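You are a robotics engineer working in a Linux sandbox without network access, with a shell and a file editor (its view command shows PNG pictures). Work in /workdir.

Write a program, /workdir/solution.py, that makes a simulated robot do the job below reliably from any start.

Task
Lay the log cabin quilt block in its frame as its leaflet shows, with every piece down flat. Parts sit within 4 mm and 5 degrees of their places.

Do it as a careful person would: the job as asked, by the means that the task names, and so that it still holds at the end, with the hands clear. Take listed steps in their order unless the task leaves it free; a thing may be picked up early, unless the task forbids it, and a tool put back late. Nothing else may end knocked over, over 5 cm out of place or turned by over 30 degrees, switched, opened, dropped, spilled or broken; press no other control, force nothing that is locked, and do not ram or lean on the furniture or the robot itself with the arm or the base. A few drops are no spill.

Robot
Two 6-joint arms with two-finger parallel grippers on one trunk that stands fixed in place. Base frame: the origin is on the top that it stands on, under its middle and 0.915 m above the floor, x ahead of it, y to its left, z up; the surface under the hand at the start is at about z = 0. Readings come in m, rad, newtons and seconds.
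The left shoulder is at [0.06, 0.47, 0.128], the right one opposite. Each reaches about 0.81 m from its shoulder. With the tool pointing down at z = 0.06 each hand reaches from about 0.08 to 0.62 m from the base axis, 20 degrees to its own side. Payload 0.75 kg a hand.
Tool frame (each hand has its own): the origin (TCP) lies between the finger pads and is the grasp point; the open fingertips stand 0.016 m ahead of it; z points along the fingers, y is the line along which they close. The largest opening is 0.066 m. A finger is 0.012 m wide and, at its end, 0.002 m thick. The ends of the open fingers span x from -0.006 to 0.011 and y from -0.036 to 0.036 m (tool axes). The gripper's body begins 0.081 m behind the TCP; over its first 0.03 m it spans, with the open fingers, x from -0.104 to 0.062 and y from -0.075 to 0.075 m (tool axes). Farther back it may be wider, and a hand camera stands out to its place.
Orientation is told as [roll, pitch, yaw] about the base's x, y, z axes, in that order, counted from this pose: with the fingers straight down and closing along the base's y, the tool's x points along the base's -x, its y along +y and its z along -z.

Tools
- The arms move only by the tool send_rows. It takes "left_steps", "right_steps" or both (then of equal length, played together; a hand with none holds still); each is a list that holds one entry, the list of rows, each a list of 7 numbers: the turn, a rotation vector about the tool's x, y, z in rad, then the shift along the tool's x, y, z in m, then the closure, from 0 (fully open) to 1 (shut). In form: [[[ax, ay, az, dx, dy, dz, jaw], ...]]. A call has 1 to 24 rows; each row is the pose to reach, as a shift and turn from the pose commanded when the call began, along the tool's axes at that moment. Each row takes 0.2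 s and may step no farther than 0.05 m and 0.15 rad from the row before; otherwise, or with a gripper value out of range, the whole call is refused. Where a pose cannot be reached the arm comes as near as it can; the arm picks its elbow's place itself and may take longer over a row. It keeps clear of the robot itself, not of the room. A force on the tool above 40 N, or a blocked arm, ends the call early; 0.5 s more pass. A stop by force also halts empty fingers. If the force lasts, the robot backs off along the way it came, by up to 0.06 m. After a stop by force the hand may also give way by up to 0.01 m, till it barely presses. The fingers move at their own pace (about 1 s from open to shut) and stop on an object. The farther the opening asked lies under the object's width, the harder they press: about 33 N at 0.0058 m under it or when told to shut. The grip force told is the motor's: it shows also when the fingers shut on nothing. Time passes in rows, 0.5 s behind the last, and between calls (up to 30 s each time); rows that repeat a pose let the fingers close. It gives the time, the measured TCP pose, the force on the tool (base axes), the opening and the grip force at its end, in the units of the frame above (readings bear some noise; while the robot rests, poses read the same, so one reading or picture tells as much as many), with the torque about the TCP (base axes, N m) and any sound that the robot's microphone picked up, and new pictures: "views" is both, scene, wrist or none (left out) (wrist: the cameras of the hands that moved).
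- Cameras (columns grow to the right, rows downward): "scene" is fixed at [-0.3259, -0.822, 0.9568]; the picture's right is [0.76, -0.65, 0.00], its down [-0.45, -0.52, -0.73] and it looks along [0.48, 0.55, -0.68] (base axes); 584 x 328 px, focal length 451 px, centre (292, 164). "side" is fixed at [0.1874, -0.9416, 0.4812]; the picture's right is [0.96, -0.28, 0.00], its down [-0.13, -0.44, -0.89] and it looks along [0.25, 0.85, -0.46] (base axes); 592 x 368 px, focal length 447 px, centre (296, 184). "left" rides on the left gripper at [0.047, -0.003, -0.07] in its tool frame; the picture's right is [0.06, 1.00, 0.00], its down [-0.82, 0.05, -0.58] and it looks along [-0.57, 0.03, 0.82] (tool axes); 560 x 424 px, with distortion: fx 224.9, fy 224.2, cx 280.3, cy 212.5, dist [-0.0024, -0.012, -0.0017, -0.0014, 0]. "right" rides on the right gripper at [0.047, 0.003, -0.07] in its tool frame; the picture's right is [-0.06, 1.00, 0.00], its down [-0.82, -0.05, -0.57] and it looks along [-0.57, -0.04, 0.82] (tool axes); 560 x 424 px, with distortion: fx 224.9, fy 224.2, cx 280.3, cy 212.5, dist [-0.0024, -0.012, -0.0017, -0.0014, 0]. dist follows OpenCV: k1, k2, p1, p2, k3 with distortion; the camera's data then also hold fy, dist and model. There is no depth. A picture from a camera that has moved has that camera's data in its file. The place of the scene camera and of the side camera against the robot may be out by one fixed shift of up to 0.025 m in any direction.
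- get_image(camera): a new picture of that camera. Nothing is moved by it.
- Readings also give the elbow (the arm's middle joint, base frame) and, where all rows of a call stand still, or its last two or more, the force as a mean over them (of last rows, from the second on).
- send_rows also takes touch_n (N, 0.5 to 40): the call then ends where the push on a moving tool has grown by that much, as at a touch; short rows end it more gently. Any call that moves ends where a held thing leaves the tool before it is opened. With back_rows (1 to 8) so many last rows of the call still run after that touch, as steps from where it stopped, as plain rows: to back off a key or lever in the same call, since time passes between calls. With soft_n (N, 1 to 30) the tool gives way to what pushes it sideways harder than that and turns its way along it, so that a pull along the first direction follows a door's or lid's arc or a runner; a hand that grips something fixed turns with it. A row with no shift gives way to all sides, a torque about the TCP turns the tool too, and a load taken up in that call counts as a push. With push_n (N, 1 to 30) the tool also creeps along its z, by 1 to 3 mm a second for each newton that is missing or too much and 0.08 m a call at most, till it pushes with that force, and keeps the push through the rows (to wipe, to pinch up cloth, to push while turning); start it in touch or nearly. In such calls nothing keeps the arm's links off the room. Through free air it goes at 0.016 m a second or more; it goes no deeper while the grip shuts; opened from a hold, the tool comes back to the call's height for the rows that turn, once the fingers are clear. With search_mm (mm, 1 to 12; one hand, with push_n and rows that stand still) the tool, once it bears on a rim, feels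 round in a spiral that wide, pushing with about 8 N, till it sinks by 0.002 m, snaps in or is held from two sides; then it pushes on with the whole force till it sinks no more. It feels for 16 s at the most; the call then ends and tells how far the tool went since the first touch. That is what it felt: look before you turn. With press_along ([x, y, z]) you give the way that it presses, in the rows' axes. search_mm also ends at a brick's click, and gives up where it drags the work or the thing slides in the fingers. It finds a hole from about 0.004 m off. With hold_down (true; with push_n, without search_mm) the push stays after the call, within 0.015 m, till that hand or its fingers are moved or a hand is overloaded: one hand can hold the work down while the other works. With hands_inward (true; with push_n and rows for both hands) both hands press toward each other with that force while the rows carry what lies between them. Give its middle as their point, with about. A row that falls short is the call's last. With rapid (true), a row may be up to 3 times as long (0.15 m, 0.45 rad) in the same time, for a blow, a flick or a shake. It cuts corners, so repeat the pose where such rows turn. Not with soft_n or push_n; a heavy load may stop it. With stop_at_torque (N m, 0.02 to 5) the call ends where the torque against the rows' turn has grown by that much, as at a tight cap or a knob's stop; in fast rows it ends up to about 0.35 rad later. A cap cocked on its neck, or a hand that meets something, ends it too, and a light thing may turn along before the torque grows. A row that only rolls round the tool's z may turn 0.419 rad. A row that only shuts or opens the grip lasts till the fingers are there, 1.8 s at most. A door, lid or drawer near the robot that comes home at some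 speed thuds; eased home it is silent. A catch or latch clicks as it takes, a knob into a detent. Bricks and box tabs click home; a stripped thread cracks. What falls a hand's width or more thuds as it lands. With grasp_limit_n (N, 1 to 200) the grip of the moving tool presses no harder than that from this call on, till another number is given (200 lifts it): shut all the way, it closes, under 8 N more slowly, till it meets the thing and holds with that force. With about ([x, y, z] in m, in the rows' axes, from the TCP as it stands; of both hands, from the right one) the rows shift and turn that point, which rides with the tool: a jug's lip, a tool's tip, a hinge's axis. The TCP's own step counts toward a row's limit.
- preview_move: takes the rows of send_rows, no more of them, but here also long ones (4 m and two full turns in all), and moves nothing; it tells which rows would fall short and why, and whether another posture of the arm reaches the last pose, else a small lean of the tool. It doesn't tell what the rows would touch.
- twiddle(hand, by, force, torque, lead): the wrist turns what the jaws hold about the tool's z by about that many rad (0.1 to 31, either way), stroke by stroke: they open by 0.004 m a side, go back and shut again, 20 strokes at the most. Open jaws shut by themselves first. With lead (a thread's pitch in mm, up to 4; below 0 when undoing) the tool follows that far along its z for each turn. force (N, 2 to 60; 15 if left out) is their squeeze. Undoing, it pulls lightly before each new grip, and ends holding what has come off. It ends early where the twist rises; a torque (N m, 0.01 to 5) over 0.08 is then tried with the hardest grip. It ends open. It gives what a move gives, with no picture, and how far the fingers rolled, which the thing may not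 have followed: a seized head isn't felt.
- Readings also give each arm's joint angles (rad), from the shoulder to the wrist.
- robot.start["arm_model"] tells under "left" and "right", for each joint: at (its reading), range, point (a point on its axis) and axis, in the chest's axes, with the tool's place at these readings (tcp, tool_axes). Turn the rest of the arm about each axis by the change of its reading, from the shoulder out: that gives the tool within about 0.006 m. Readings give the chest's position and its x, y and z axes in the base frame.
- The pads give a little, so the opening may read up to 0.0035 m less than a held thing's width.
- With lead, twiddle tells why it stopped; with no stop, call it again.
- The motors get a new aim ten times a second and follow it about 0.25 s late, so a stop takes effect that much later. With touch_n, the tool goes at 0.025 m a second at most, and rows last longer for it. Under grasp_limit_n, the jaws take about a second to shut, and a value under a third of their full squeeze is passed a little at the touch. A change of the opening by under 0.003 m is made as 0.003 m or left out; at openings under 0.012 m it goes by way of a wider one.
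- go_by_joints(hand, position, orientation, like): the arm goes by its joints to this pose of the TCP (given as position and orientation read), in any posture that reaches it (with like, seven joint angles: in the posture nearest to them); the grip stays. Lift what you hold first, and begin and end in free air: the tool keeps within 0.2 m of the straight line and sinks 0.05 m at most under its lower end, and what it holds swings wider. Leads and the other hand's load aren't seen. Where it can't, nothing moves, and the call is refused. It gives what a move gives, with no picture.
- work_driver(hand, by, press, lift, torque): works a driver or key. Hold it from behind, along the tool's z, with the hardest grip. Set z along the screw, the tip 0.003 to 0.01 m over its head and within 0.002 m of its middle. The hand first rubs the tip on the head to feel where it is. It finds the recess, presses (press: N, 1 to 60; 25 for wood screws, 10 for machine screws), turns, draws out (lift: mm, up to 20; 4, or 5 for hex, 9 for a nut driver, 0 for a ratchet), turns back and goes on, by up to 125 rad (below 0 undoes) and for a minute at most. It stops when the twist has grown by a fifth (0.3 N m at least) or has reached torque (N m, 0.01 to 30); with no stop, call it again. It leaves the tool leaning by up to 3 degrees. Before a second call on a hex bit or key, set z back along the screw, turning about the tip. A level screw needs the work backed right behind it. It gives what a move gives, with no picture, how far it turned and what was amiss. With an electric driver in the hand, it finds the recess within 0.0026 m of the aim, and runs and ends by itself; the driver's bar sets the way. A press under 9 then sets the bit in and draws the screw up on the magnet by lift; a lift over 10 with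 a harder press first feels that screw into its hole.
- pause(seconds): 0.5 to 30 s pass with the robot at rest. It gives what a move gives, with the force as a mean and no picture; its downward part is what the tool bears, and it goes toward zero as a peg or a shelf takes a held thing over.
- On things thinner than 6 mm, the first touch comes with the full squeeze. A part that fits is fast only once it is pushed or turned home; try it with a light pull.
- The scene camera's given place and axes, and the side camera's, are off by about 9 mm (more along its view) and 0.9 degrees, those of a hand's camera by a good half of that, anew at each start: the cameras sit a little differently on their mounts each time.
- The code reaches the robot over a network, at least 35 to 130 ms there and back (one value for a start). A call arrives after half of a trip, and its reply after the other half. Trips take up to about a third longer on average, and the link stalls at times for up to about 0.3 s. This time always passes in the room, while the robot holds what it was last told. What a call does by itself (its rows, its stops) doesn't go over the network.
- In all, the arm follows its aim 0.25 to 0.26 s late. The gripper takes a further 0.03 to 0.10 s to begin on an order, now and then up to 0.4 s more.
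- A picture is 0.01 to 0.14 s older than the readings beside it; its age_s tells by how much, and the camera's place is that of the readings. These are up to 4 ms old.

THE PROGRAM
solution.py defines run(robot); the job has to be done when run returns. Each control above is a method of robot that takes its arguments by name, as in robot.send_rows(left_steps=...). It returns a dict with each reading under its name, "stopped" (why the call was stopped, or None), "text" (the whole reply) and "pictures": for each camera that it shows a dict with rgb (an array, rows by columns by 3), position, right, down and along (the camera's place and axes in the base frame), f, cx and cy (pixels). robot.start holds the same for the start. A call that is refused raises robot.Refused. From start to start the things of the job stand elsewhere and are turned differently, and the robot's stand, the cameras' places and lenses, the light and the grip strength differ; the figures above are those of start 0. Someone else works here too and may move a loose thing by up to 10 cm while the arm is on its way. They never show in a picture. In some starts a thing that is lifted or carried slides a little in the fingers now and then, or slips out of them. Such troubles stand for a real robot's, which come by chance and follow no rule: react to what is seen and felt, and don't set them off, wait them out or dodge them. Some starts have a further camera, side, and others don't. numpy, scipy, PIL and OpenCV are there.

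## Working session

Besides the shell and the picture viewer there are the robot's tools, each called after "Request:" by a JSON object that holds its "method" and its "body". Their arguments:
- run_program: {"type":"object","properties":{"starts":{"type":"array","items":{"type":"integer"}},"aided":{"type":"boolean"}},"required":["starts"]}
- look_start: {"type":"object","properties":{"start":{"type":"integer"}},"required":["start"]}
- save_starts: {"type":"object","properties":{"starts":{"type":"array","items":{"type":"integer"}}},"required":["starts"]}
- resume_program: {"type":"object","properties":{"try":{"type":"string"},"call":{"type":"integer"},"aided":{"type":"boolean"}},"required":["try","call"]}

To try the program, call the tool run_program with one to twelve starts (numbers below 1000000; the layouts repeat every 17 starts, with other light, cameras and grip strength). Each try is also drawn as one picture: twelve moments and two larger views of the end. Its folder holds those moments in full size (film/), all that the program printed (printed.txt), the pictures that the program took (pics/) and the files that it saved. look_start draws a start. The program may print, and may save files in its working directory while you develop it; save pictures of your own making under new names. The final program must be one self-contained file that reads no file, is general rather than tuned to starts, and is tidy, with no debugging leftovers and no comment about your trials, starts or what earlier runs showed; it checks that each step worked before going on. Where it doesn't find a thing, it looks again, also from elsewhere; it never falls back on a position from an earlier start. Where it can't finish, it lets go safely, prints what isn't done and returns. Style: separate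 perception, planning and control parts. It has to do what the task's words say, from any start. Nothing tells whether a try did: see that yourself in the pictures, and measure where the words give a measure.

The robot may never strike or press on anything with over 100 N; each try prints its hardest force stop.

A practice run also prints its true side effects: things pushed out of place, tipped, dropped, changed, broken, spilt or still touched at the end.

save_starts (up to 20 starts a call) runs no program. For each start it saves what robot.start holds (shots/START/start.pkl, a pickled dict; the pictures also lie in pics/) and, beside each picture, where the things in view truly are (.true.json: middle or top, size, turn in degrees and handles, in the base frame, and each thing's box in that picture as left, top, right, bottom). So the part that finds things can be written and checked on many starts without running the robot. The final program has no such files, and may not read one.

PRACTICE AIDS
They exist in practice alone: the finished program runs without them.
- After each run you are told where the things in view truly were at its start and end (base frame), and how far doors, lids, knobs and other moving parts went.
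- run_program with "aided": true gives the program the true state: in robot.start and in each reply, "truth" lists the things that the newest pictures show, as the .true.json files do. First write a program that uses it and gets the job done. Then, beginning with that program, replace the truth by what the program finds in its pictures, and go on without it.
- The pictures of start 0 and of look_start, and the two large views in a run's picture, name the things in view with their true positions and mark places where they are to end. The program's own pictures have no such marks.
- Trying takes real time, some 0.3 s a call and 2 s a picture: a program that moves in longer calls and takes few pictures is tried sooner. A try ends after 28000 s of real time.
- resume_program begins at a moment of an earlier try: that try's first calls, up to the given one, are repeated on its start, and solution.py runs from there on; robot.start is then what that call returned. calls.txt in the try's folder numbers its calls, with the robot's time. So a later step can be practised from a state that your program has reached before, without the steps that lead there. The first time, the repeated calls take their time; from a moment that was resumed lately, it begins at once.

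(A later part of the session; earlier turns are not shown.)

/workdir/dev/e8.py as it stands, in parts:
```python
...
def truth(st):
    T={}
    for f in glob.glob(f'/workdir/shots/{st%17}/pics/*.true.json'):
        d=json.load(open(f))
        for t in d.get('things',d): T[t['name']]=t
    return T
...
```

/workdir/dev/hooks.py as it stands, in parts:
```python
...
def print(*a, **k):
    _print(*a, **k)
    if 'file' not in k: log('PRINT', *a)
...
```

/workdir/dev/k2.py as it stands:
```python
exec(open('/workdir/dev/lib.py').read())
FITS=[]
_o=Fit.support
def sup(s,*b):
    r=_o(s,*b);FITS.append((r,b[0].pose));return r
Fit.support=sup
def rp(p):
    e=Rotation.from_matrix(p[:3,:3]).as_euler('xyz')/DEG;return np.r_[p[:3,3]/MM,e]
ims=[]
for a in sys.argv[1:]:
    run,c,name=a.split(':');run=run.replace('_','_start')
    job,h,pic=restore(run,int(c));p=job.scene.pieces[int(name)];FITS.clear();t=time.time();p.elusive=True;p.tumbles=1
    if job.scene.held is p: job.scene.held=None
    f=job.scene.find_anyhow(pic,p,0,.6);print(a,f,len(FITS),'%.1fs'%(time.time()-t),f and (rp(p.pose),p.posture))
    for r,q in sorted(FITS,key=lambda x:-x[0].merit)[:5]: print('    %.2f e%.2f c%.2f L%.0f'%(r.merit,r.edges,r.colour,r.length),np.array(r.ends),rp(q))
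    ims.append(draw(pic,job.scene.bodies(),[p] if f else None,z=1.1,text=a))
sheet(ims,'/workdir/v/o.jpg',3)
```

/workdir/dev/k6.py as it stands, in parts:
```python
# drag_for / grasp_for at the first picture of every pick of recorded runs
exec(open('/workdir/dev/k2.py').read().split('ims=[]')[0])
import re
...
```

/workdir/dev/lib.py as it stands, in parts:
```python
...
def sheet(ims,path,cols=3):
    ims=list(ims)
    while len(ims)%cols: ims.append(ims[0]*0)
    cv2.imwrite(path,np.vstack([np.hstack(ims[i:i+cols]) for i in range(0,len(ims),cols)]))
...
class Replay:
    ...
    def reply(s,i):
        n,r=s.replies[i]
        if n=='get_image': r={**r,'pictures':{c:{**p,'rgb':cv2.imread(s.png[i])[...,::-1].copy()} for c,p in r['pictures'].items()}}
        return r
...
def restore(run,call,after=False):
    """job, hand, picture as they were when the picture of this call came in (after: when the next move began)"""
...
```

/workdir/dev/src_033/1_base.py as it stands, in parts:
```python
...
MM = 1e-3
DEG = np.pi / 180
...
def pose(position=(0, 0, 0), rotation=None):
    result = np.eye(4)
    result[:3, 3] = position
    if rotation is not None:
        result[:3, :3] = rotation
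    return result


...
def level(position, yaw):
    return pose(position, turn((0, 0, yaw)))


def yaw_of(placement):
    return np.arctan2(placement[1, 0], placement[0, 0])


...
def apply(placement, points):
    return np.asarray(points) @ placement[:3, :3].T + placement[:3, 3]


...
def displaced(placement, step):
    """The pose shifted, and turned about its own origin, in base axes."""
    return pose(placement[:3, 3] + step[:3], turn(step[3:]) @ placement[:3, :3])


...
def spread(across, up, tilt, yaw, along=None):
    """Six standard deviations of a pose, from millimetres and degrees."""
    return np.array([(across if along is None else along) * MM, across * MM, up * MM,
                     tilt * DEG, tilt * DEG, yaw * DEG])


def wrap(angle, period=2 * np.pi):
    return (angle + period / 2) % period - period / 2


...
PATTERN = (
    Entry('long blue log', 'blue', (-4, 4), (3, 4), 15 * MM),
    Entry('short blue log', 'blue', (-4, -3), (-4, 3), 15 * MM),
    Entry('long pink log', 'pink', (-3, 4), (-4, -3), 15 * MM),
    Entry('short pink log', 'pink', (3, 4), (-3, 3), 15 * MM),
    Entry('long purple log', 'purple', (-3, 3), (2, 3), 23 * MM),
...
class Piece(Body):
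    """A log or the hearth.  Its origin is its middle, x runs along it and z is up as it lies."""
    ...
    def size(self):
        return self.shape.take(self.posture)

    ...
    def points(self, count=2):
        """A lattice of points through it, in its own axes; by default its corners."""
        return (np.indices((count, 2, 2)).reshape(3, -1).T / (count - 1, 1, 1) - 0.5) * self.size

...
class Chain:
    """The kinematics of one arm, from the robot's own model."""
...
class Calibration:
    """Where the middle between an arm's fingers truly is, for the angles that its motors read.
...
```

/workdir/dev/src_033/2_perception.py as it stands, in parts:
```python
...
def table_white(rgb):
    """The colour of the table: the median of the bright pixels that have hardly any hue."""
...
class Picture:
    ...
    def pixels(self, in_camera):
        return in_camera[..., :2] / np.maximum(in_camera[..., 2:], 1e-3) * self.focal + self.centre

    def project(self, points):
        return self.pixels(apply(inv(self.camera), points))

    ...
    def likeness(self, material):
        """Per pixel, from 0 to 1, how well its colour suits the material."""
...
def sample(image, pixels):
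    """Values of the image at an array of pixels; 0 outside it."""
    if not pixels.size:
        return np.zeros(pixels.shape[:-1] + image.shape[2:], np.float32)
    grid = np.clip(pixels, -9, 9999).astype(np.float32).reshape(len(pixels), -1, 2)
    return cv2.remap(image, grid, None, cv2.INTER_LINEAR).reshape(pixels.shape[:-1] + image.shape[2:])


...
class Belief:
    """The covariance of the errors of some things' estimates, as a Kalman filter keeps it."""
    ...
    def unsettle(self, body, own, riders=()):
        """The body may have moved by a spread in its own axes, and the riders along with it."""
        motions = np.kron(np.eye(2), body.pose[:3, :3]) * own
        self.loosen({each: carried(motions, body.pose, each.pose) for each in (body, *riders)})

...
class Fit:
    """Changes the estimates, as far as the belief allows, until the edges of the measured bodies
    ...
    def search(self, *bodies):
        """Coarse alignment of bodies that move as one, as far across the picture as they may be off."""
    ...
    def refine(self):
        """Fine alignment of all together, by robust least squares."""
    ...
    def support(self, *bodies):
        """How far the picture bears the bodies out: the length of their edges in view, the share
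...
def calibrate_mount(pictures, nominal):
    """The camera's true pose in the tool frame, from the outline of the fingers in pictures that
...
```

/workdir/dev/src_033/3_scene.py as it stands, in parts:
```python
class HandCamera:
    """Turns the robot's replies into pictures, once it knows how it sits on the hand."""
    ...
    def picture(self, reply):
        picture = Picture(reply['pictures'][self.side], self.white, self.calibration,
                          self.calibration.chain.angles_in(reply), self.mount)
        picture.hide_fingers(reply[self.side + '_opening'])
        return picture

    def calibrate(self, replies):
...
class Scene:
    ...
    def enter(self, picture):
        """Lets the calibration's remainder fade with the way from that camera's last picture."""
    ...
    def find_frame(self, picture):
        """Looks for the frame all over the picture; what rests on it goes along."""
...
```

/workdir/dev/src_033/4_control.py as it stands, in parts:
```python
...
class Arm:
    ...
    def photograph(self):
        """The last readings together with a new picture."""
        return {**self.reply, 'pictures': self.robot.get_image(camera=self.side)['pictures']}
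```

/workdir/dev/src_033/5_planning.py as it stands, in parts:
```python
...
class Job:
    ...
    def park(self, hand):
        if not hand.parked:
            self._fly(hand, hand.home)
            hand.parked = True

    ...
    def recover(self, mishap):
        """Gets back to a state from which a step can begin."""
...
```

View /workdir/v/o.jpg

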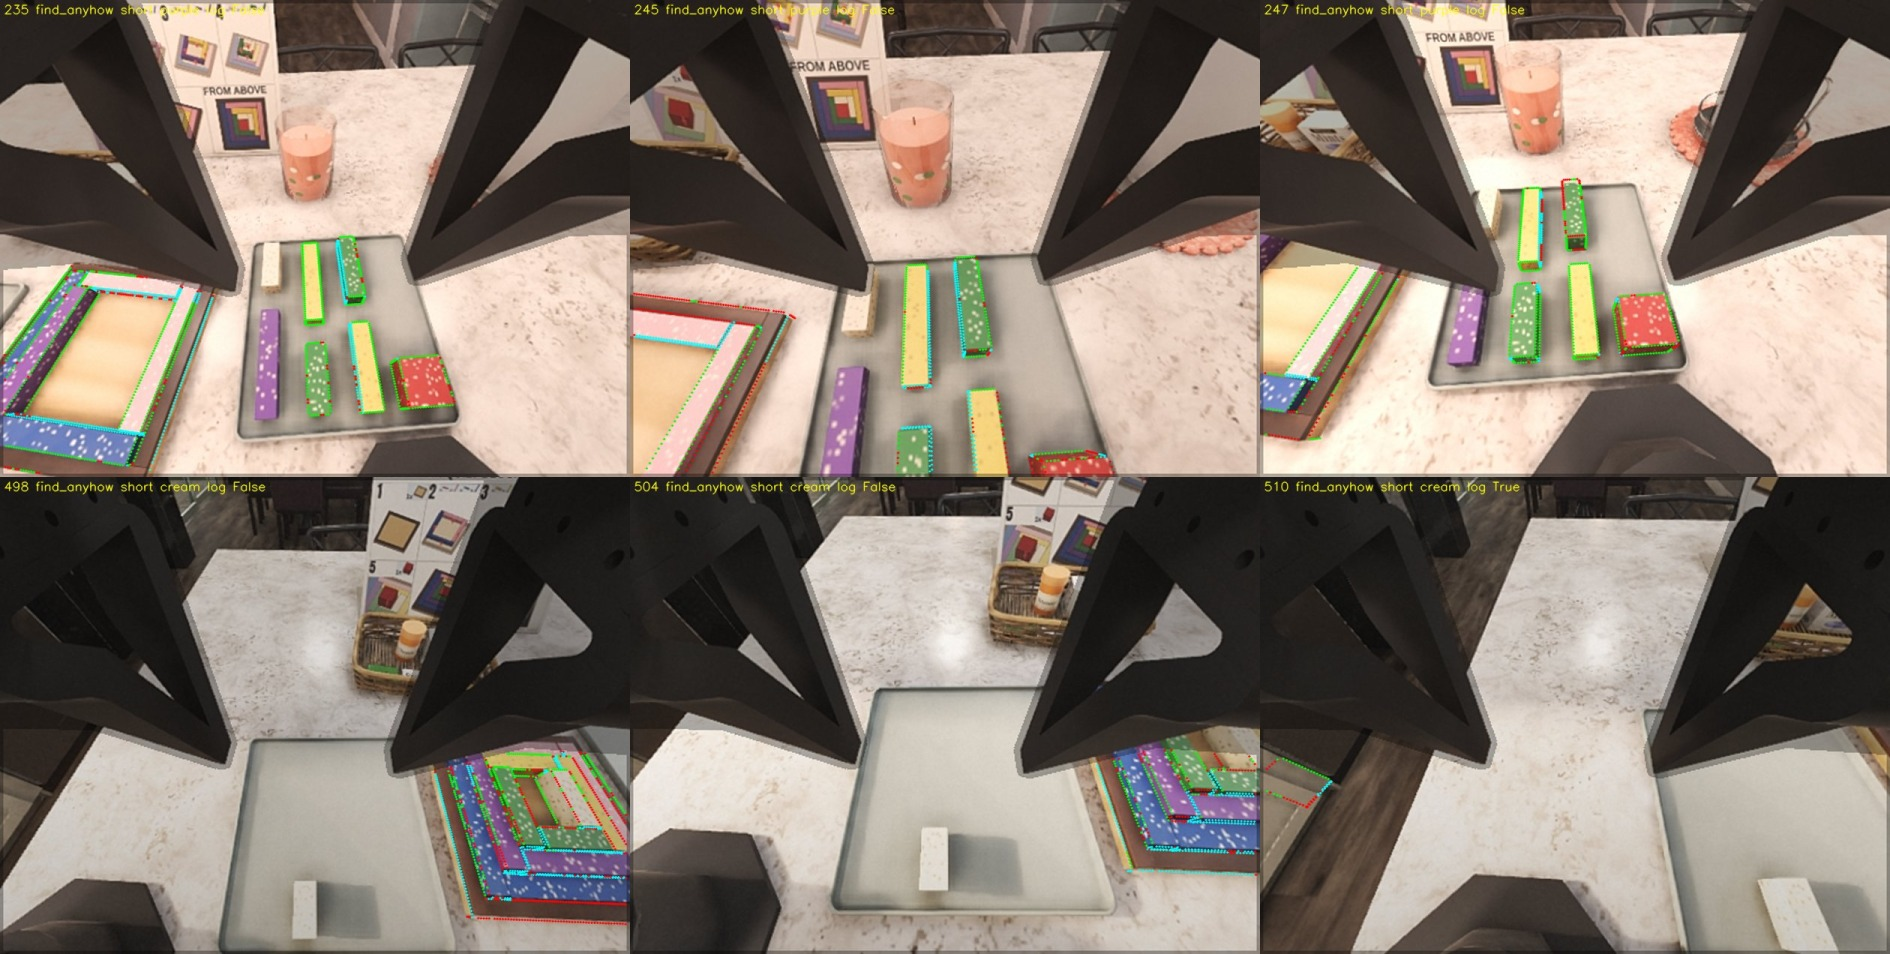

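```bash
cd /workdir && export OMP_NUM_THREADS=1; sleep 240; cat /tmp/s1.txt /tmp/s2.txt; ls dev
```

```text
033_start80 263 263 158
033_start79 198 198 98
a1.py
a2.py
a3.py
a4.py
a5.py
a6.py
a7.py
a8.py
a9.py
b1.pkl
b1.py
b10.py
b11.py
b2.py
b3.pkl
b3.py
b4.py
b5.pkl
b5.py
b6.py
b7.py
b8.py
b9.py
basic.py
build.sh
c1.py
c2.py
d1.py
d2.py
d3.py
d4.py
d5.py
d6.py
e1.py
e10.py
e11.py
e12.py
e13.py
e14.py
e2.py
e3.py
e4.py
e5.py
e6.py
e7.py
e8.py
e9.py
extra.py
extra_drag.py
extra_drop.py
extra_drop2.py
extra_drop3.py
extra_plain.py
extra_turn.py
f1.py
f2.py
f3.py
f4.py
f5.py
g1.py
g2.py
g3.py
g4.py
h1.py
h2.py
h3.py
h4.py
hooks.py
i1.py
i2.py
i3.py
k1.py
k2.py
k3.py
k4.py
k5.py
k6.py
kin.py
leaf.py
lg.sh
lib.py
ov.py
picks.pkl
resume.py
smoke.py
snap.py
src_016
src_017b
src_018
src_019
src_026
src_028
src_032
src_033
sub.py
sum.py
t1.py
t2.py
t2b.py
t3.py
vis0.py
```

```bash
cd /workdir && export OMP_NUM_THREADS=1; cat dev/h4.py; cat > dev/m1.py <<'EOF'
exec(open('/workdir/dev/k2.py').read().split('ims=[]')[0])
# hsv of a piece at its true place
ims=[]
for a in sys.argv[1:]:
    run,c,k,x,y,yaw=a.split(':');run=run.replace('_','_start')
    job,h,pic=restore(run,int(c));p=job.scene.pieces[int(k)]
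    q=level((float(x)*MM,float(y)*MM,.005+p.size[2]/2),float(yaw)*DEG)
    px=pic.project(apply(q,np.mgrid[-0.35:0.35:9j,-0.2:0.2:3j,0.5:1].reshape(3,-1).T*p.size))
    print(a,'white',h.camera.white,'now',table_white(pic.rgb),'rgb',np.median(sample(pic.rgb,px),0),'hsv',np.percentile(sample(pic._hsv,px),[15,50,85],axis=0).T.ravel(),'like',sample(pic.likeness(p.colour),px).mean())
    ims.append(np.ascontiguousarray(np.uint8(np.dstack([pic.likeness(p.colour)*255]*3))[::-1,::-1]))
sheet(ims,'/workdir/v/o.jpg',2)
EOF
python3 dev/m1.py 033_80:235:5:256:-307:-1 033_80:11:4:346:-495:-1 033_80:245:5:256:-307:-1
```

```text
exec(open('/workdir/dev/lib.py').read())
import re
seen=set();runs=[]
for run in sorted(os.listdir('/workdir/runs'),reverse=True):
    if not os.path.exists(f'/workdir/runs/{run}/snaps.pkl') or run.split('_')[1] in seen or run<'013' or run=='017_start25': continue
    seen.add(run.split('_')[1]);runs.append(run)
SUP=[]
_o=Fit.support
def sup(s,*b):
    r=_o(s,*b);SUP.append(r);return r
Fit.support=sup
for run in runs[int(sys.argv[1])::2]:
    L=open(f'/workdir/runs/{run}/log.txt').read();calls=sorted({int(c) for c in re.findall(r'\[ *(\d+) +\d+\]   find_piece',L)})[:2]
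    out=[]
    for c,names in zip(calls,((4,5,6,7,8,9,10,12),(0,1,2,3,11))):
        job,h,pic=restore(run,c);sc=job.scene
        for i,p in enumerate(sc.pieces):
            if p.pose is None:
                SUP.clear();f=sc.find_on_tray(pic,p,2)
                if f!=(i in names): out.append(f'{c} {"FALSE" if f else "miss"} {p.name}'+''.join(f' (e{r.edges:.2f} c{r.colour:.2f} {np.round(r.ends,2)})' for r in sorted(SUP,key=lambda r:-r.edges-r.colour)[:1]))
    print(run,'; '.join(out))
033_80:235:5:256:-307:-1 white [215.5 201.5 192. ] now [206.843 193.051 179.244] rgb [175.211 117.379 176.872] hsv [280.087 281.19  285.437   0.257   0.366   0.392   0.953   0.965   0.996] like 0.49646533
033_80:11:4:346:-495:-1 white [215.5 201.5 192. ] now [195.311 180.569 170.07 ] rgb [159.406 108.362 165.048] hsv [277.626 278.778 279.754   0.319   0.362   0.382   0.911   0.92    0.953] like 0.83355904
033_80:245:5:256:-307:-1 white [215.5 201.5 192. ] now [194.363 181.227 167.979] rgb [169.811 114.136 169.717] hsv [  0.    281.265 286.289   0.      0.283   0.366   0.      0.999   1.009] like 0.26047912
```

```bash
cd /workdir && export OMP_NUM_THREADS=1; cat /tmp/s1.txt; grep -l shots dev/*.py; ls shots | wc -l; ls shots/100 shots/100/pics; python3 -c "
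import json;d=json.load(open('/workdir/shots/100/pics/000_left.true.json'));print(json.dumps(d)[:900])"; cat dev/h3.py | head -50
```

```text
dev/a7.py
dev/a8.py
dev/b11.py
dev/d3.py
dev/d5.py
dev/e1.py
dev/e2.py
dev/e8.py
dev/h1.py
dev/h2.py
dev/leaf.py
dev/t1.py
dev/t2.py
dev/t2b.py
dev/t3.py
77
shots/100:
pics
start.pkl

shots/100/pics:
000_left.json
000_left.png
000_left.true.json
000_right.json
000_right.png
000_right.true.json
000_scene.json
000_scene.png
000_scene.true.json
000_side.json
000_side.png
000_side.true.json
{"time_s": 0.0, "things": [{"name": "quilt block frame", "centre": [0.244, -0.08, 0.012], "size": [0.236, 0.236, 0.023], "yaw": -86.0, "tilt": 0, "foot_top_z": [0.0, 0.023], "box": [1, -55, 305, 121]}, {"name": "long blue log", "centre": [0.241, 0.316, 0.013], "size": [0.2, 0.024, 0.015], "yaw": 2.0, "tilt": 0, "foot_top_z": [0.005, 0.02], "box": [514, -35, 605, 107]}, {"name": "short blue log", "centre": [0.235, 0.135, 0.013], "size": [0.174, 0.024, 0.015], "yaw": 2.0, "tilt": 0, "foot_top_z": [0.005, 0.02], "box": [378, -53, 447, 73]}, {"name": "long pink log", "centre": [0.255, 0.196, 0.013], "size": [0.174, 0.024, 0.015], "yaw": 2.0, "tilt": 0, "foot_top_z": [0.005, 0.02], "box": [424, -49, 520, 97]}, {"name": "short pink log", "centre": [0.283, 0.257, 0.013], "size": [0.15, 0.024, 0.015], "yaw": 2.0, "tilt": 0, "foot_top_z": [0.005, 0.02], "box": [465, -44, 584, 117]}, {"name": "lon
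exec(open('/workdir/dev/lib.py').read())
np.set_printoptions(precision=1)
def v2(rgb,k=.85):
    pixels = rgb.reshape(-1, 3).astype(np.float32)
    most, least = pixels.max(1), pixels.min(1)
    pale = (most - least < 0.14 * most)
    pale &= (least > k * np.percentile(least[pale], 85)) & (most < 253)
    return np.median(pixels[pale], axis=0)
def fing(rgb):
    p=rgb[120:330].reshape(-1,3).astype(float);m=(p.max(1)<90)&(p.max(1)>30)&(np.ptp(p,axis=1)<14);return p[m].mean(0)
def ch(w): return 100*np.array([np.log(w[0]/w[2]),np.log(w[1]**2/w[0]/w[2])/2])
seen=set()
R=[]
for run in sorted(os.listdir('/workdir/runs'),reverse=True):
    if not os.path.exists(f'/workdir/runs/{run}/snaps.pkl') or run.split('_')[1] in seen or run<'013': continue
    rb=Replay(run)
    if len(rb.png)<10: continue
    seen.add(run.split('_')[1])
    for side in('right','left'):
        ids=[i for i in rb.png if side in rb.replies[i][1]['pictures']][:12]
        ims=[rb.reply(i)['pictures'][side]['rgb'] for i in ids]
        a=np.array([ch(table_white(i)) for i in ims]);b=np.array([ch(v2(i)) for i in ims]);f=np.array([ch(fing(i)) for i in ims])
        R.append((run,side,(ims[1].min(2)>250).mean()*100,a[:2].mean(0),np.median(a,0),b[:2].mean(0),np.median(b,0),f[:2].mean(0),np.median(f,0)))
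for r in sorted(R,key=lambda r:-r[2])[:12]: print(r[0],r[1][0],'%.0f'%r[2],*r[3:])
A=np.array([r[3:] for r in R]);print('rms vs median v2',np.sqrt(((A-A[:,3:4])**2).mean(0)).T, 'std',A[:,3].std(0))
```

Request:
{"method": "save_starts", "body": {"starts": [158,159,160,161,162,163,164,165,166,167,168,169,170,171,172,173,174,175,176,177]}}

```text
shots/158: start.pkl, pics/000_scene.true.json, pics/000_right.true.json, pics/000_left.true.json, pics/000_side.true.json
shots/159: start.pkl, pics/000_scene.true.json, pics/000_right.true.json, pics/000_left.true.json, pics/000_side.true.json
shots/160: start.pkl, pics/000_scene.true.json, pics/000_right.true.json, pics/000_left.true.json, pics/000_side.true.json
shots/161: start.pkl, pics/000_scene.true.json, pics/000_right.true.json, pics/000_left.true.json, pics/000_side.true.json
shots/162: start.pkl, pics/000_scene.true.json, pics/000_right.true.json, pics/000_left.true.json, pics/000_side.true.json
shots/163: start.pkl, pics/000_scene.true.json, pics/000_right.true.json, pics/000_left.true.json, pics/000_side.true.json
shots/164: start.pkl, pics/000_scene.true.json, pics/000_right.true.json, pics/000_left.true.json, pics/000_side.true.json
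shots/165: start.pkl, pics/000_scene.true.json, pics/000_right.true.json, pics/000_left.true.json, pics/000_side.true.json
shots/166: start.pkl, pics/000_scene.true.json, pics/000_right.true.json, pics/000_left.true.json, pics/000_side.true.json
shots/167: start.pkl, pics/000_scene.true.json, pics/000_right.true.json, pics/000_left.true.json, pics/000_side.true.json
shots/168: start.pkl, pics/000_scene.true.json, pics/000_right.true.json, pics/000_left.true.json, pics/000_side.true.json
shots/169: start.pkl, pics/000_scene.true.json, pics/000_right.true.json, pics/000_left.true.json, pics/000_side.true.json
shots/170: start.pkl, pics/000_scene.true.json, pics/000_right.true.json, pics/000_left.true.json, pics/000_side.true.json
shots/171: start.pkl, pics/000_scene.true.json, pics/000_right.true.json, pics/000_left.true.json, pics/000_side.true.json
shots/172: start.pkl, pics/000_scene.true.json, pics/000_right.true.json, pics/000_left.true.json, pics/000_side.true.json
shots/173: start.pkl, pics/000_scene.true.json, pics/000_right.true.json, pics/000_left.true.json, pics/000_side.true.json
shots/174: start.pkl, pics/000_scene.true.json, pics/000_right.true.json, pics/000_left.true.json, pics/000_side.true.json
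shots/175: start.pkl, pics/000_scene.true.json, pics/000_right.true.json, pics/000_left.true.json, pics/000_side.true.json
shots/176: start.pkl, pics/000_scene.true.json, pics/000_right.true.json, pics/000_left.true.json, pics/000_side.true.json
shots/177: start.pkl, pics/000_scene.true.json, pics/000_right.true.json, pics/000_left.true.json, pics/000_side.true.json
```

```bash
cd /workdir && export OMP_NUM_THREADS=1; sleep 100; cat /tmp/s1.txt; python3 dev/m1.py 033_73:498:11:148:227:3 033_73:504:11:148:227:3 033_73:19:11:145:220:3 033_73:19:1:234:104:3
```

```text
033_start73 515 515 320
033_start62 149 149 96
033_73:498:11:148:227:3 white [208. 199. 191.] now [189.291 182.375 173.885] rgb [195.317 190.301 182.132] hsv [108.203 156.246 176.041   0.017   0.019   0.024   1.038   1.047   1.055] like 0.8164307
033_73:504:11:148:227:3 white [208. 199. 191.] now [212.854 205.08  195.179] rgb [225.891 220.006 209.279] hsv [ 98.678 137.738 175.161   0.016   0.02    0.023   1.064   1.076   1.085] like 0.983331
033_73:19:11:145:220:3 white [208. 199. 191.] now [212.762 203.463 195.635] rgb [214.444 209.142 200.429] hsv [121.237 171.876 184.952   0.017   0.021   0.026   1.021   1.032   1.046] like 0.6783796
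033_73:19:1:234:104:3 white [208. 199. 191.] now [212.762 203.463 195.635] rgb [ 91.983 118.139 173.71 ] hsv [219.494 220.148 220.555   0.431   0.499   0.543   0.867   0.898   0.926] like 1.0
```

View /workdir/v/o.jpg

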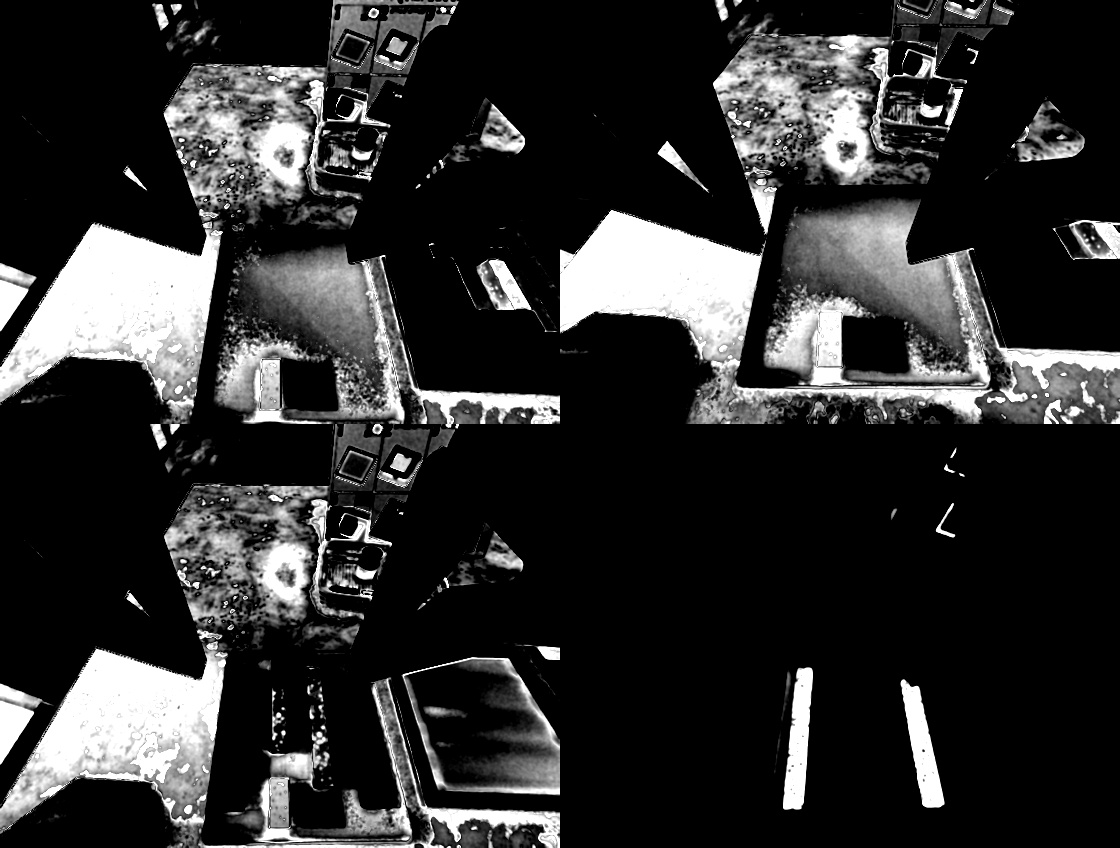

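```bash
cd /workdir && cat dev/h1.py dev/h2.py; python3 - <<'EOF'
import cv2,numpy as np
ims=[cv2.imread(f'/workdir/shots/{s}/pics/000_{c}.png')[::-1,::-1] for s in (158,159,160) for c in ('left','right')]
cv2.imwrite('/workdir/v/o.jpg',np.vstack([np.hstack(ims[i::2]) for i in range(2)]))
EOF
```

```text
exec(open('/workdir/dev/lib.py').read())
ims=[]
for n in [22]+list(range(100,147)):
    s=pickle.load(open(f'/workdir/shots/{n}/start.pkl','rb'));rgb=s['pictures']['right']['rgb']
    im=cv2.resize(rgb[::-1,::-1,::-1][60:,80:480],(240,218),interpolation=cv2.INTER_AREA);w=table_white(rgb)
    cv2.putText(im,f'{n} {w.astype(int)}',(2,12),0,.42,(0,0,255),1,cv2.LINE_AA);ims.append(im)
sheet(ims,'/workdir/v/o.jpg',8)
exec(open('/workdir/dev/lib.py').read())
import collections
np.set_printoptions(precision=2)
D=collections.defaultdict(list);elb=[]
for d in sorted(glob.glob('/workdir/shots/*')):
    s=pickle.load(open(d+'/start.pkl','rb'));n=d.split('/')[-1]
    for side in('left','right'):
        elb.append((s[side+'_joint angles'][3],n,side))
        cam=HandCamera(s,Calibration(Chain(s,side)));pic=cam.picture(s)
        for t in json.load(open(f'{d}/pics/000_{side}.true.json'))['things']:
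            col=next((e.colour for e in PATTERN if e.name==t['name']),None)
            if col and 'box' in t:
                b=np.array(t['box'],float);c=(b[:2]+b[2:])/2
                if b.min()<0 or b[2]>560 or b[3]>424: continue
                x,y=np.int32(c.round())
                if pic.clear[y-14:y+15,x-14:x+15].min()<1: continue
                sl=np.s_[y-3:y+4,x-1:x+2]
                h=pic._hsv[sl].reshape(-1,3).copy();h[:,0]=wrap(h[:,0]-SHADES[col][-(col=='cream')][0],360)+SHADES[col][-(col=='cream')][0]
                D[col].append((np.median(pic.likeness(col)[sl]),*np.median(h,0),n+side[0],np.median(pic.rgb[sl],axis=(0,1)).astype(int),cam.white.astype(int)))
print(sorted(elb)[:8])
for c,v in D.items():
    a=np.array([x[:4] for x in v]);print(c,len(v),'hue',np.percentile(a[:,1],[0,5,50,95,100]).round(),'sat',np.percentile(a[:,2],[0,5,50,95,100]),'val',np.percentile(a[:,3],[0,5,50,95,100]),'poor',(a[:,0]<.7).sum())
    for x in sorted(v,key=lambda x:x[0])[:6]:
        if x[0]<.7: print('    ',np.array(x[:4]),*x[4:])
```

View /workdir/v/o.jpg

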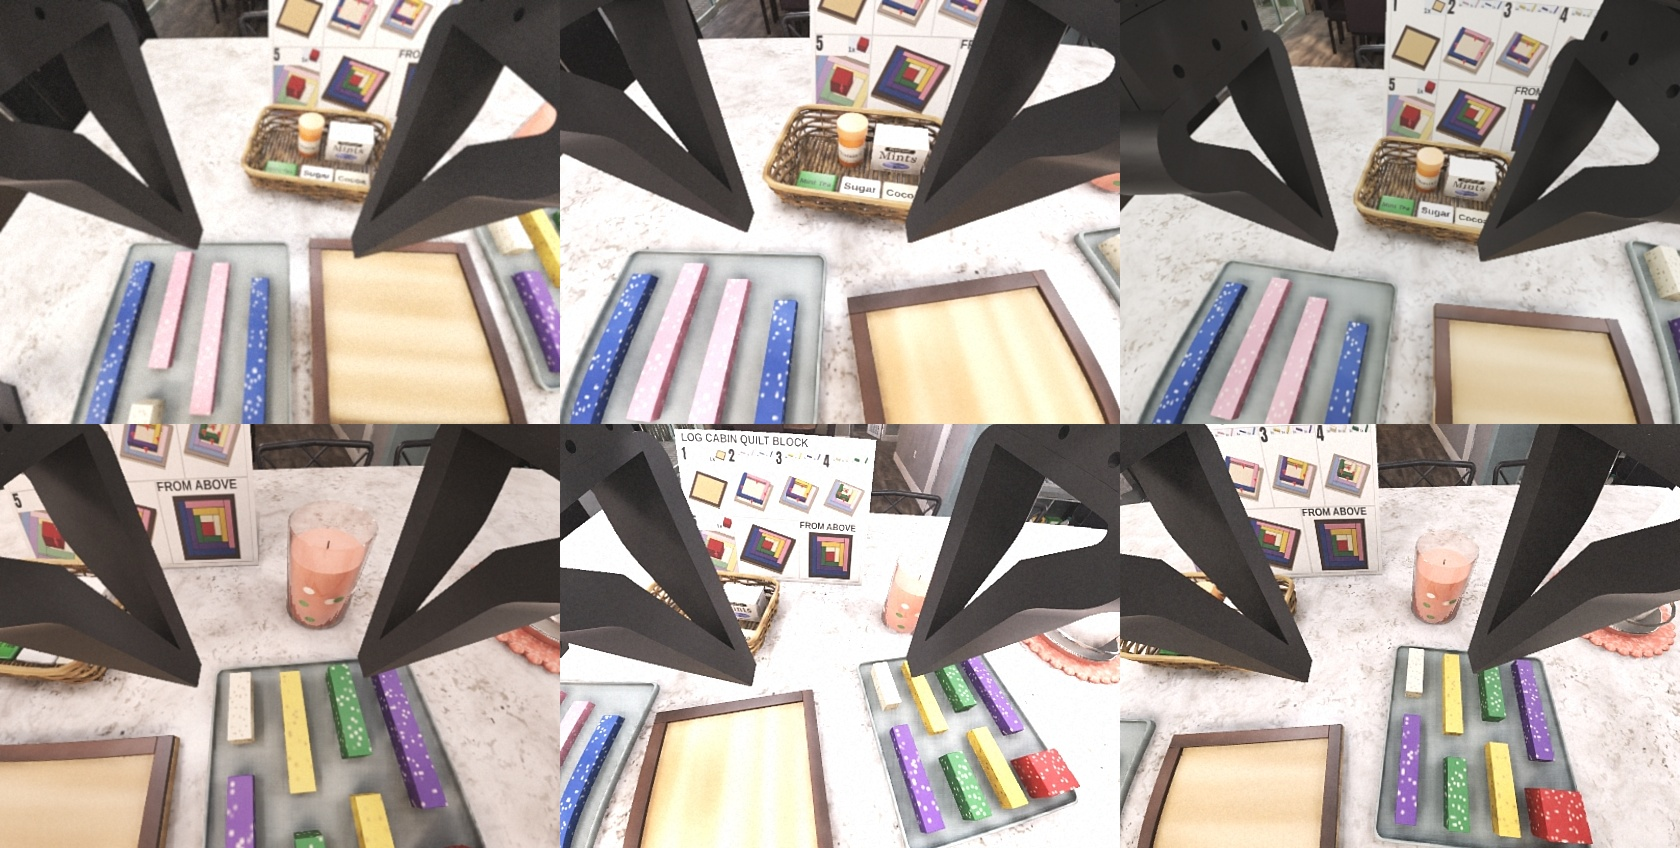

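Request:
{"method": "save_starts", "body": {"starts": [178,179,180,181,182,183,184,185,186,187,188,189,190,191,192,193,194,195,196,197]}}

```text
shots/178: start.pkl, pics/000_scene.true.json, pics/000_right.true.json, pics/000_left.true.json, pics/000_side.true.json
shots/179: start.pkl, pics/000_scene.true.json, pics/000_right.true.json, pics/000_left.true.json, pics/000_side.true.json
shots/180: start.pkl, pics/000_scene.true.json, pics/000_right.true.json, pics/000_left.true.json, pics/000_side.true.json
shots/181: start.pkl, pics/000_scene.true.json, pics/000_right.true.json, pics/000_left.true.json, pics/000_side.true.json
shots/182: start.pkl, pics/000_scene.true.json, pics/000_right.true.json, pics/000_left.true.json, pics/000_side.true.json
shots/183: start.pkl, pics/000_scene.true.json, pics/000_right.true.json, pics/000_left.true.json, pics/000_side.true.json
shots/184: start.pkl, pics/000_scene.true.json, pics/000_right.true.json, pics/000_left.true.json, pics/000_side.true.json
shots/185: start.pkl, pics/000_scene.true.json, pics/000_right.true.json, pics/000_left.true.json, pics/000_side.true.json
shots/186: start.pkl, pics/000_scene.true.json, pics/000_right.true.json, pics/000_left.true.json, pics/000_side.true.json
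shots/187: start.pkl, pics/000_scene.true.json, pics/000_right.true.json, pics/000_left.true.json, pics/000_side.true.json
shots/188: start.pkl, pics/000_scene.true.json, pics/000_right.true.json, pics/000_left.true.json, pics/000_side.true.json
shots/189: start.pkl, pics/000_scene.true.json, pics/000_right.true.json, pics/000_left.true.json, pics/000_side.true.json
shots/190: start.pkl, pics/000_scene.true.json, pics/000_right.true.json, pics/000_left.true.json, pics/000_side.true.json
shots/191: start.pkl, pics/000_scene.true.json, pics/000_right.true.json, pics/000_left.true.json, pics/000_side.true.json
shots/192: start.pkl, pics/000_scene.true.json, pics/000_right.true.json, pics/000_left.true.json, pics/000_side.true.json
shots/193: start.pkl, pics/000_scene.true.json, pics/000_right.true.json, pics/000_left.true.json, pics/000_side.true.json
shots/194: start.pkl, pics/000_scene.true.json, pics/000_right.true.json, pics/000_left.true.json, pics/000_side.true.json
shots/195: start.pkl, pics/000_scene.true.json, pics/000_right.true.json, pics/000_left.true.json, pics/000_side.true.json
shots/196: start.pkl, pics/000_scene.true.json, pics/000_right.true.json, pics/000_left.true.json, pics/000_side.true.json
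shots/197: start.pkl, pics/000_scene.true.json, pics/000_right.true.json, pics/000_left.true.json, pics/000_side.true.json
```

```bash
cd /workdir && export OMP_NUM_THREADS=1; mkdir -p data; cat > dev/n1.py <<'EOF'
# labelled pictures: start pictures of shots and tray pictures of runs, with the pieces' poses as the picture shows them
exec(open('/workdir/dev/lib.py').read())
from scipy.optimize import least_squares
import re
NAMES=[e.name for e in PATTERN]
LAY={}
for d in glob.glob('/workdir/shots/*'):
    for f in glob.glob(d+'/pics/*.true.json'):
        for t in json.load(open(f))['things']:
            if t['name'] in NAMES+['quilt block frame']: LAY.setdefault(int(d.split('/')[-1])%17,{})[t['name']]=level(t['centre'],t['yaw']*DEG)
def align(pic,poses,own):
    ps=[]
    for k,q in poses.items(): p=Piece(PATTERN[k]);p.pose=q;ps.append(p)
    for o in (own,spread(1.5,1.5,.3,.5)):
        b=Belief(ps);b.unsettle(ps[0],o,ps[1:]); 
        if o is not own:
            for p in ps: b.unsettle(p,spread(.7,.3,0,.5))
        f=Fit(b,pic,ps,ps).search(*ps).refine()
    return {k:p.pose for k,p in zip(poses,ps)},f.support(*ps)
def save(name,s,reply,cam,pic,poses,sup):
    pickle.dump(dict(name=name,data=reply['pictures'][cam.side],white=cam.white,mount=cam.mount,tool=pic.tool,opening=reply[cam.side+'_opening'],poses=poses),open(f'/workdir/data/{name}.pkl','wb'))
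    print(name,len(poses),'L%.0f e%.2f c%.2f'%(sup.length,sup.edges,sup.colour),flush=True)
TR={'right':(4,5,6,7,8,9,10,12),'left':(0,1,2,3,11)}
if sys.argv[1]=='shots':
  for d in sorted(glob.glob('/workdir/shots/*')):
    s=pickle.load(open(d+'/start.pkl','rb'));n=int(d.split('/')[-1])
    for side in TR:
        cam=HandCamera(s,Calibration(Chain(s,side)));pic=cam.picture(s)
        m,share=calibrate_mount([(pic,s[side+'_opening'])],cam.mount)
        if share>.7: cam.mount=m;pic=cam.picture(s)
        T=[t for t in json.load(open(f'{d}/pics/000_{side}.true.json'))['things'] if t['name'] in NAMES and 'box' in t and min(t['box'])>-150 and max(t['box'])<700]
        if len(T)<3: continue
        P=[apply(level(t['centre'],t['yaw']*DEG),Piece(PATTERN[NAMES.index(t['name'])]).points()) for t in T]
        def res(x):
            c=displaced(pic.camera,x);o=[]
            for t,p in zip(T,P): px=pic.pixels(apply(inv(c),p));o+=list(np.r_[px.min(0),px.max(0)]-t['box'])
            return np.r_[o,x/.02]
        c=displaced(pic.camera,least_squares(res,np.zeros(6),loss='soft_l1',x_scale=.01).x)
        # bring the picture's pose to the true one
        tool=c@inv(cam.mount);cam.calibration.tool=lambda a,tool=tool:tool;pic=cam.picture(s)
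        poses,sup=align(pic,{k:LAY[n%17][NAMES[k]] for k in TR[side]},spread(3,3,.5,1))
        save(f's{n}{side[0]}',s,s,cam,pic,poses,sup)
else:
  seen=set()
  for run in sorted(os.listdir('/workdir/runs'),reverse=True):
    n=int(run.split('start')[1])
    if n in seen or not os.path.exists(f'/workdir/runs/{run}/replies.pkl') or run<'013': continue
    try:
        rb=Replay(run);job=Job(rb);sc=job.scene
        job.recover(None)
        for h in (job.right,job.left):
            job.calibrate(h);job.find_frame(h);job.park(h);reply=h.arm.photograph();pic=h.camera.picture(reply);sc.enter(pic)
            F=LAY[n%17]['quilt block frame'];F=level((*F[:2,3],0),wrap(yaw_of(F),np.pi/2));T=sc.frame.pose@inv(F)
            poses,sup=align(pic,{k:T@LAY[n%17][NAMES[k]] for k in TR[h.arm.side]},spread(10,6,1.5,2))
            save(f'r{n}{h.arm.side[0]}',rb.start,reply,h.camera,pic,poses,sup);seen.add(n)
    except (KeyboardInterrupt,Exception) as e: print(run,'skip',repr(e)[:80],flush=True)
EOF
(timeout 560 python3 dev/n1.py shots > /tmp/n1a.txt 2>&1 &); timeout 570 python3 dev/n1.py runs > /tmp/n1b.txt 2>&1; wc -l /tmp/n1?.txt; awk '{print substr($4,2), $0}' /tmp/n1a.txt /tmp/n1b.txt | sort -n | head -50
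```

```text
  234 /tmp/n1a.txt
  165 /tmp/n1b.txt
  399 total
0.21 s121l 5 L354 e0.21 c0.25
0.25 s101l 5 L1277 e0.25 c0.56
0.27 s108l 5 L1652 e0.27 c0.60
0.27 s113l 5 L1981 e0.27 c0.50
0.27 s127l 5 L1634 e0.27 c0.70
0.27 s186l 5 L1385 e0.27 c0.62
0.28 s115l 5 L1789 e0.28 c0.60
0.28 s152l 5 L1200 e0.28 c0.54
0.28 s161l 5 L1691 e0.28 c0.52
0.28 s162l 5 L1565 e0.28 c0.74
0.28 s189l 5 L1978 e0.28 c0.64
0.29 s169l 5 L1255 e0.29 c0.58
0.29 s190l 5 L1526 e0.29 c0.66
0.29 s8l 5 L1752 e0.29 c0.62
0.30 s135l 5 L1486 e0.30 c0.53
0.30 s156l 5 L1596 e0.30 c0.66
0.30 s191l 5 L1734 e0.30 c0.69
0.30 s1l 5 L1326 e0.30 c0.54
0.31 s110l 5 L2002 e0.31 c0.65
0.31 s122l 5 L1440 e0.31 c0.72
0.31 s140l 5 L1765 e0.31 c0.68
0.31 s151l 5 L1354 e0.31 c0.59
0.31 s168l 5 L1253 e0.31 c0.81
0.31 s180r 8 L2151 e0.31 c0.61
0.31 s183l 5 L1638 e0.31 c0.85
0.31 s25l 5 L1738 e0.31 c0.39
0.32 s100l 5 L1130 e0.32 c0.67
0.32 s157r 8 L2033 e0.32 c0.53
0.32 s159l 5 L1716 e0.32 c0.67
0.32 s172l 5 L1864 e0.32 c0.80
0.33 s118r 8 L2250 e0.33 c0.67
0.33 s13l 5 L1631 e0.33 c0.84
0.33 s149l 5 L1711 e0.33 c0.67
0.33 s14l 5 L1336 e0.33 c0.69
0.33 s150l 5 L1980 e0.33 c0.79
0.33 s178r 8 L1786 e0.33 c0.60
0.33 s181l 5 L1200 e0.33 c0.57
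0.33 s2l 5 L1959 e0.33 c0.79
0.33 s7l 5 L1623 e0.33 c0.69
0.34 s132l 5 L1575 e0.34 c0.83
0.34 s144l 5 L1878 e0.34 c0.63
0.34 s147l 5 L1975 e0.34 c0.52
0.34 s155l 5 L2010 e0.34 c0.70
0.35 s131r 8 L2329 e0.35 c0.54
0.35 s142l 5 L1632 e0.35 c0.68
0.36 s120l 5 L1351 e0.36 c0.65
0.36 s148l 5 L2234 e0.36 c0.58
0.36 s164l 5 L1304 e0.36 c0.53
0.36 s174l 5 L1723 e0.36 c0.73
0.36 s180l 5 L1733 e0.36 c0.81
```

```bash
cd /workdir && export OMP_NUM_THREADS=1; grep -c skip /tmp/n1b.txt; grep -v skip /tmp/n1b.txt | awk '{print substr($4,2), $0}'  | sort -n | head -12; tail -3 /tmp/n1b.txt; awk '{print substr($4,2)}' /tmp/n1a.txt | sort -n | awk '{a[NR]=$1} END{for(i=1;i<=10;i++) printf a[int(NR*i/10)]" "}'; python3 - <<'EOF'
import json,cv2,numpy as np
ims=[]
for n,c in ((101,'left'),(180,'right')):
    im=cv2.resize(cv2.imread(f'/workdir/shots/{n}/pics/000_{c}.png'),None,fx=1.5,fy=1.5)
    for t in json.load(open(f'/workdir/shots/{n}/pics/000_{c}.true.json'))['things']:
        if 'box' in t and ('log' in t['name'] or 'hearth' in t['name']) and 'tray' not in t['name']:
            b=np.int32(np.array(t['box'])*1.5).clip(-999,9999);cv2.rectangle(im,tuple(b[:2].tolist()),tuple(b[2:].tolist()),(0,0,255),1)
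    ims.append(im)
cv2.imwrite('/workdir/v/o.jpg',np.hstack(ims))
EOF
```

```text
5
0.89 r1r 8 L1745 e0.89 c0.97
0.89 r52r 8 L1740 e0.89 c0.99
0.90 r54r 8 L1679 e0.90 c0.98
0.91 r16r 8 L1790 e0.91 c0.99
0.91 r17r 8 L1815 e0.91 c0.99
0.91 r35r 8 L1744 e0.91 c0.99
0.91 r50r 8 L1811 e0.91 c0.99
0.91 r69r 8 L1684 e0.91 c0.98
0.92 r20r 8 L1695 e0.92 c0.97
0.92 r24l 5 L1463 e0.92 c0.92
0.92 r25r 8 L1808 e0.92 c0.98
0.92 r34r 8 L1826 e0.92 c0.99
r10l 5 L1626 e0.97 c1.00
r0r 8 L1756 e0.94 c0.98
r0l 5 L1517 e0.97 c1.00
0.31 0.36 0.38 0.40 0.45 0.52 0.59 0.71 0.94 0.97 
```

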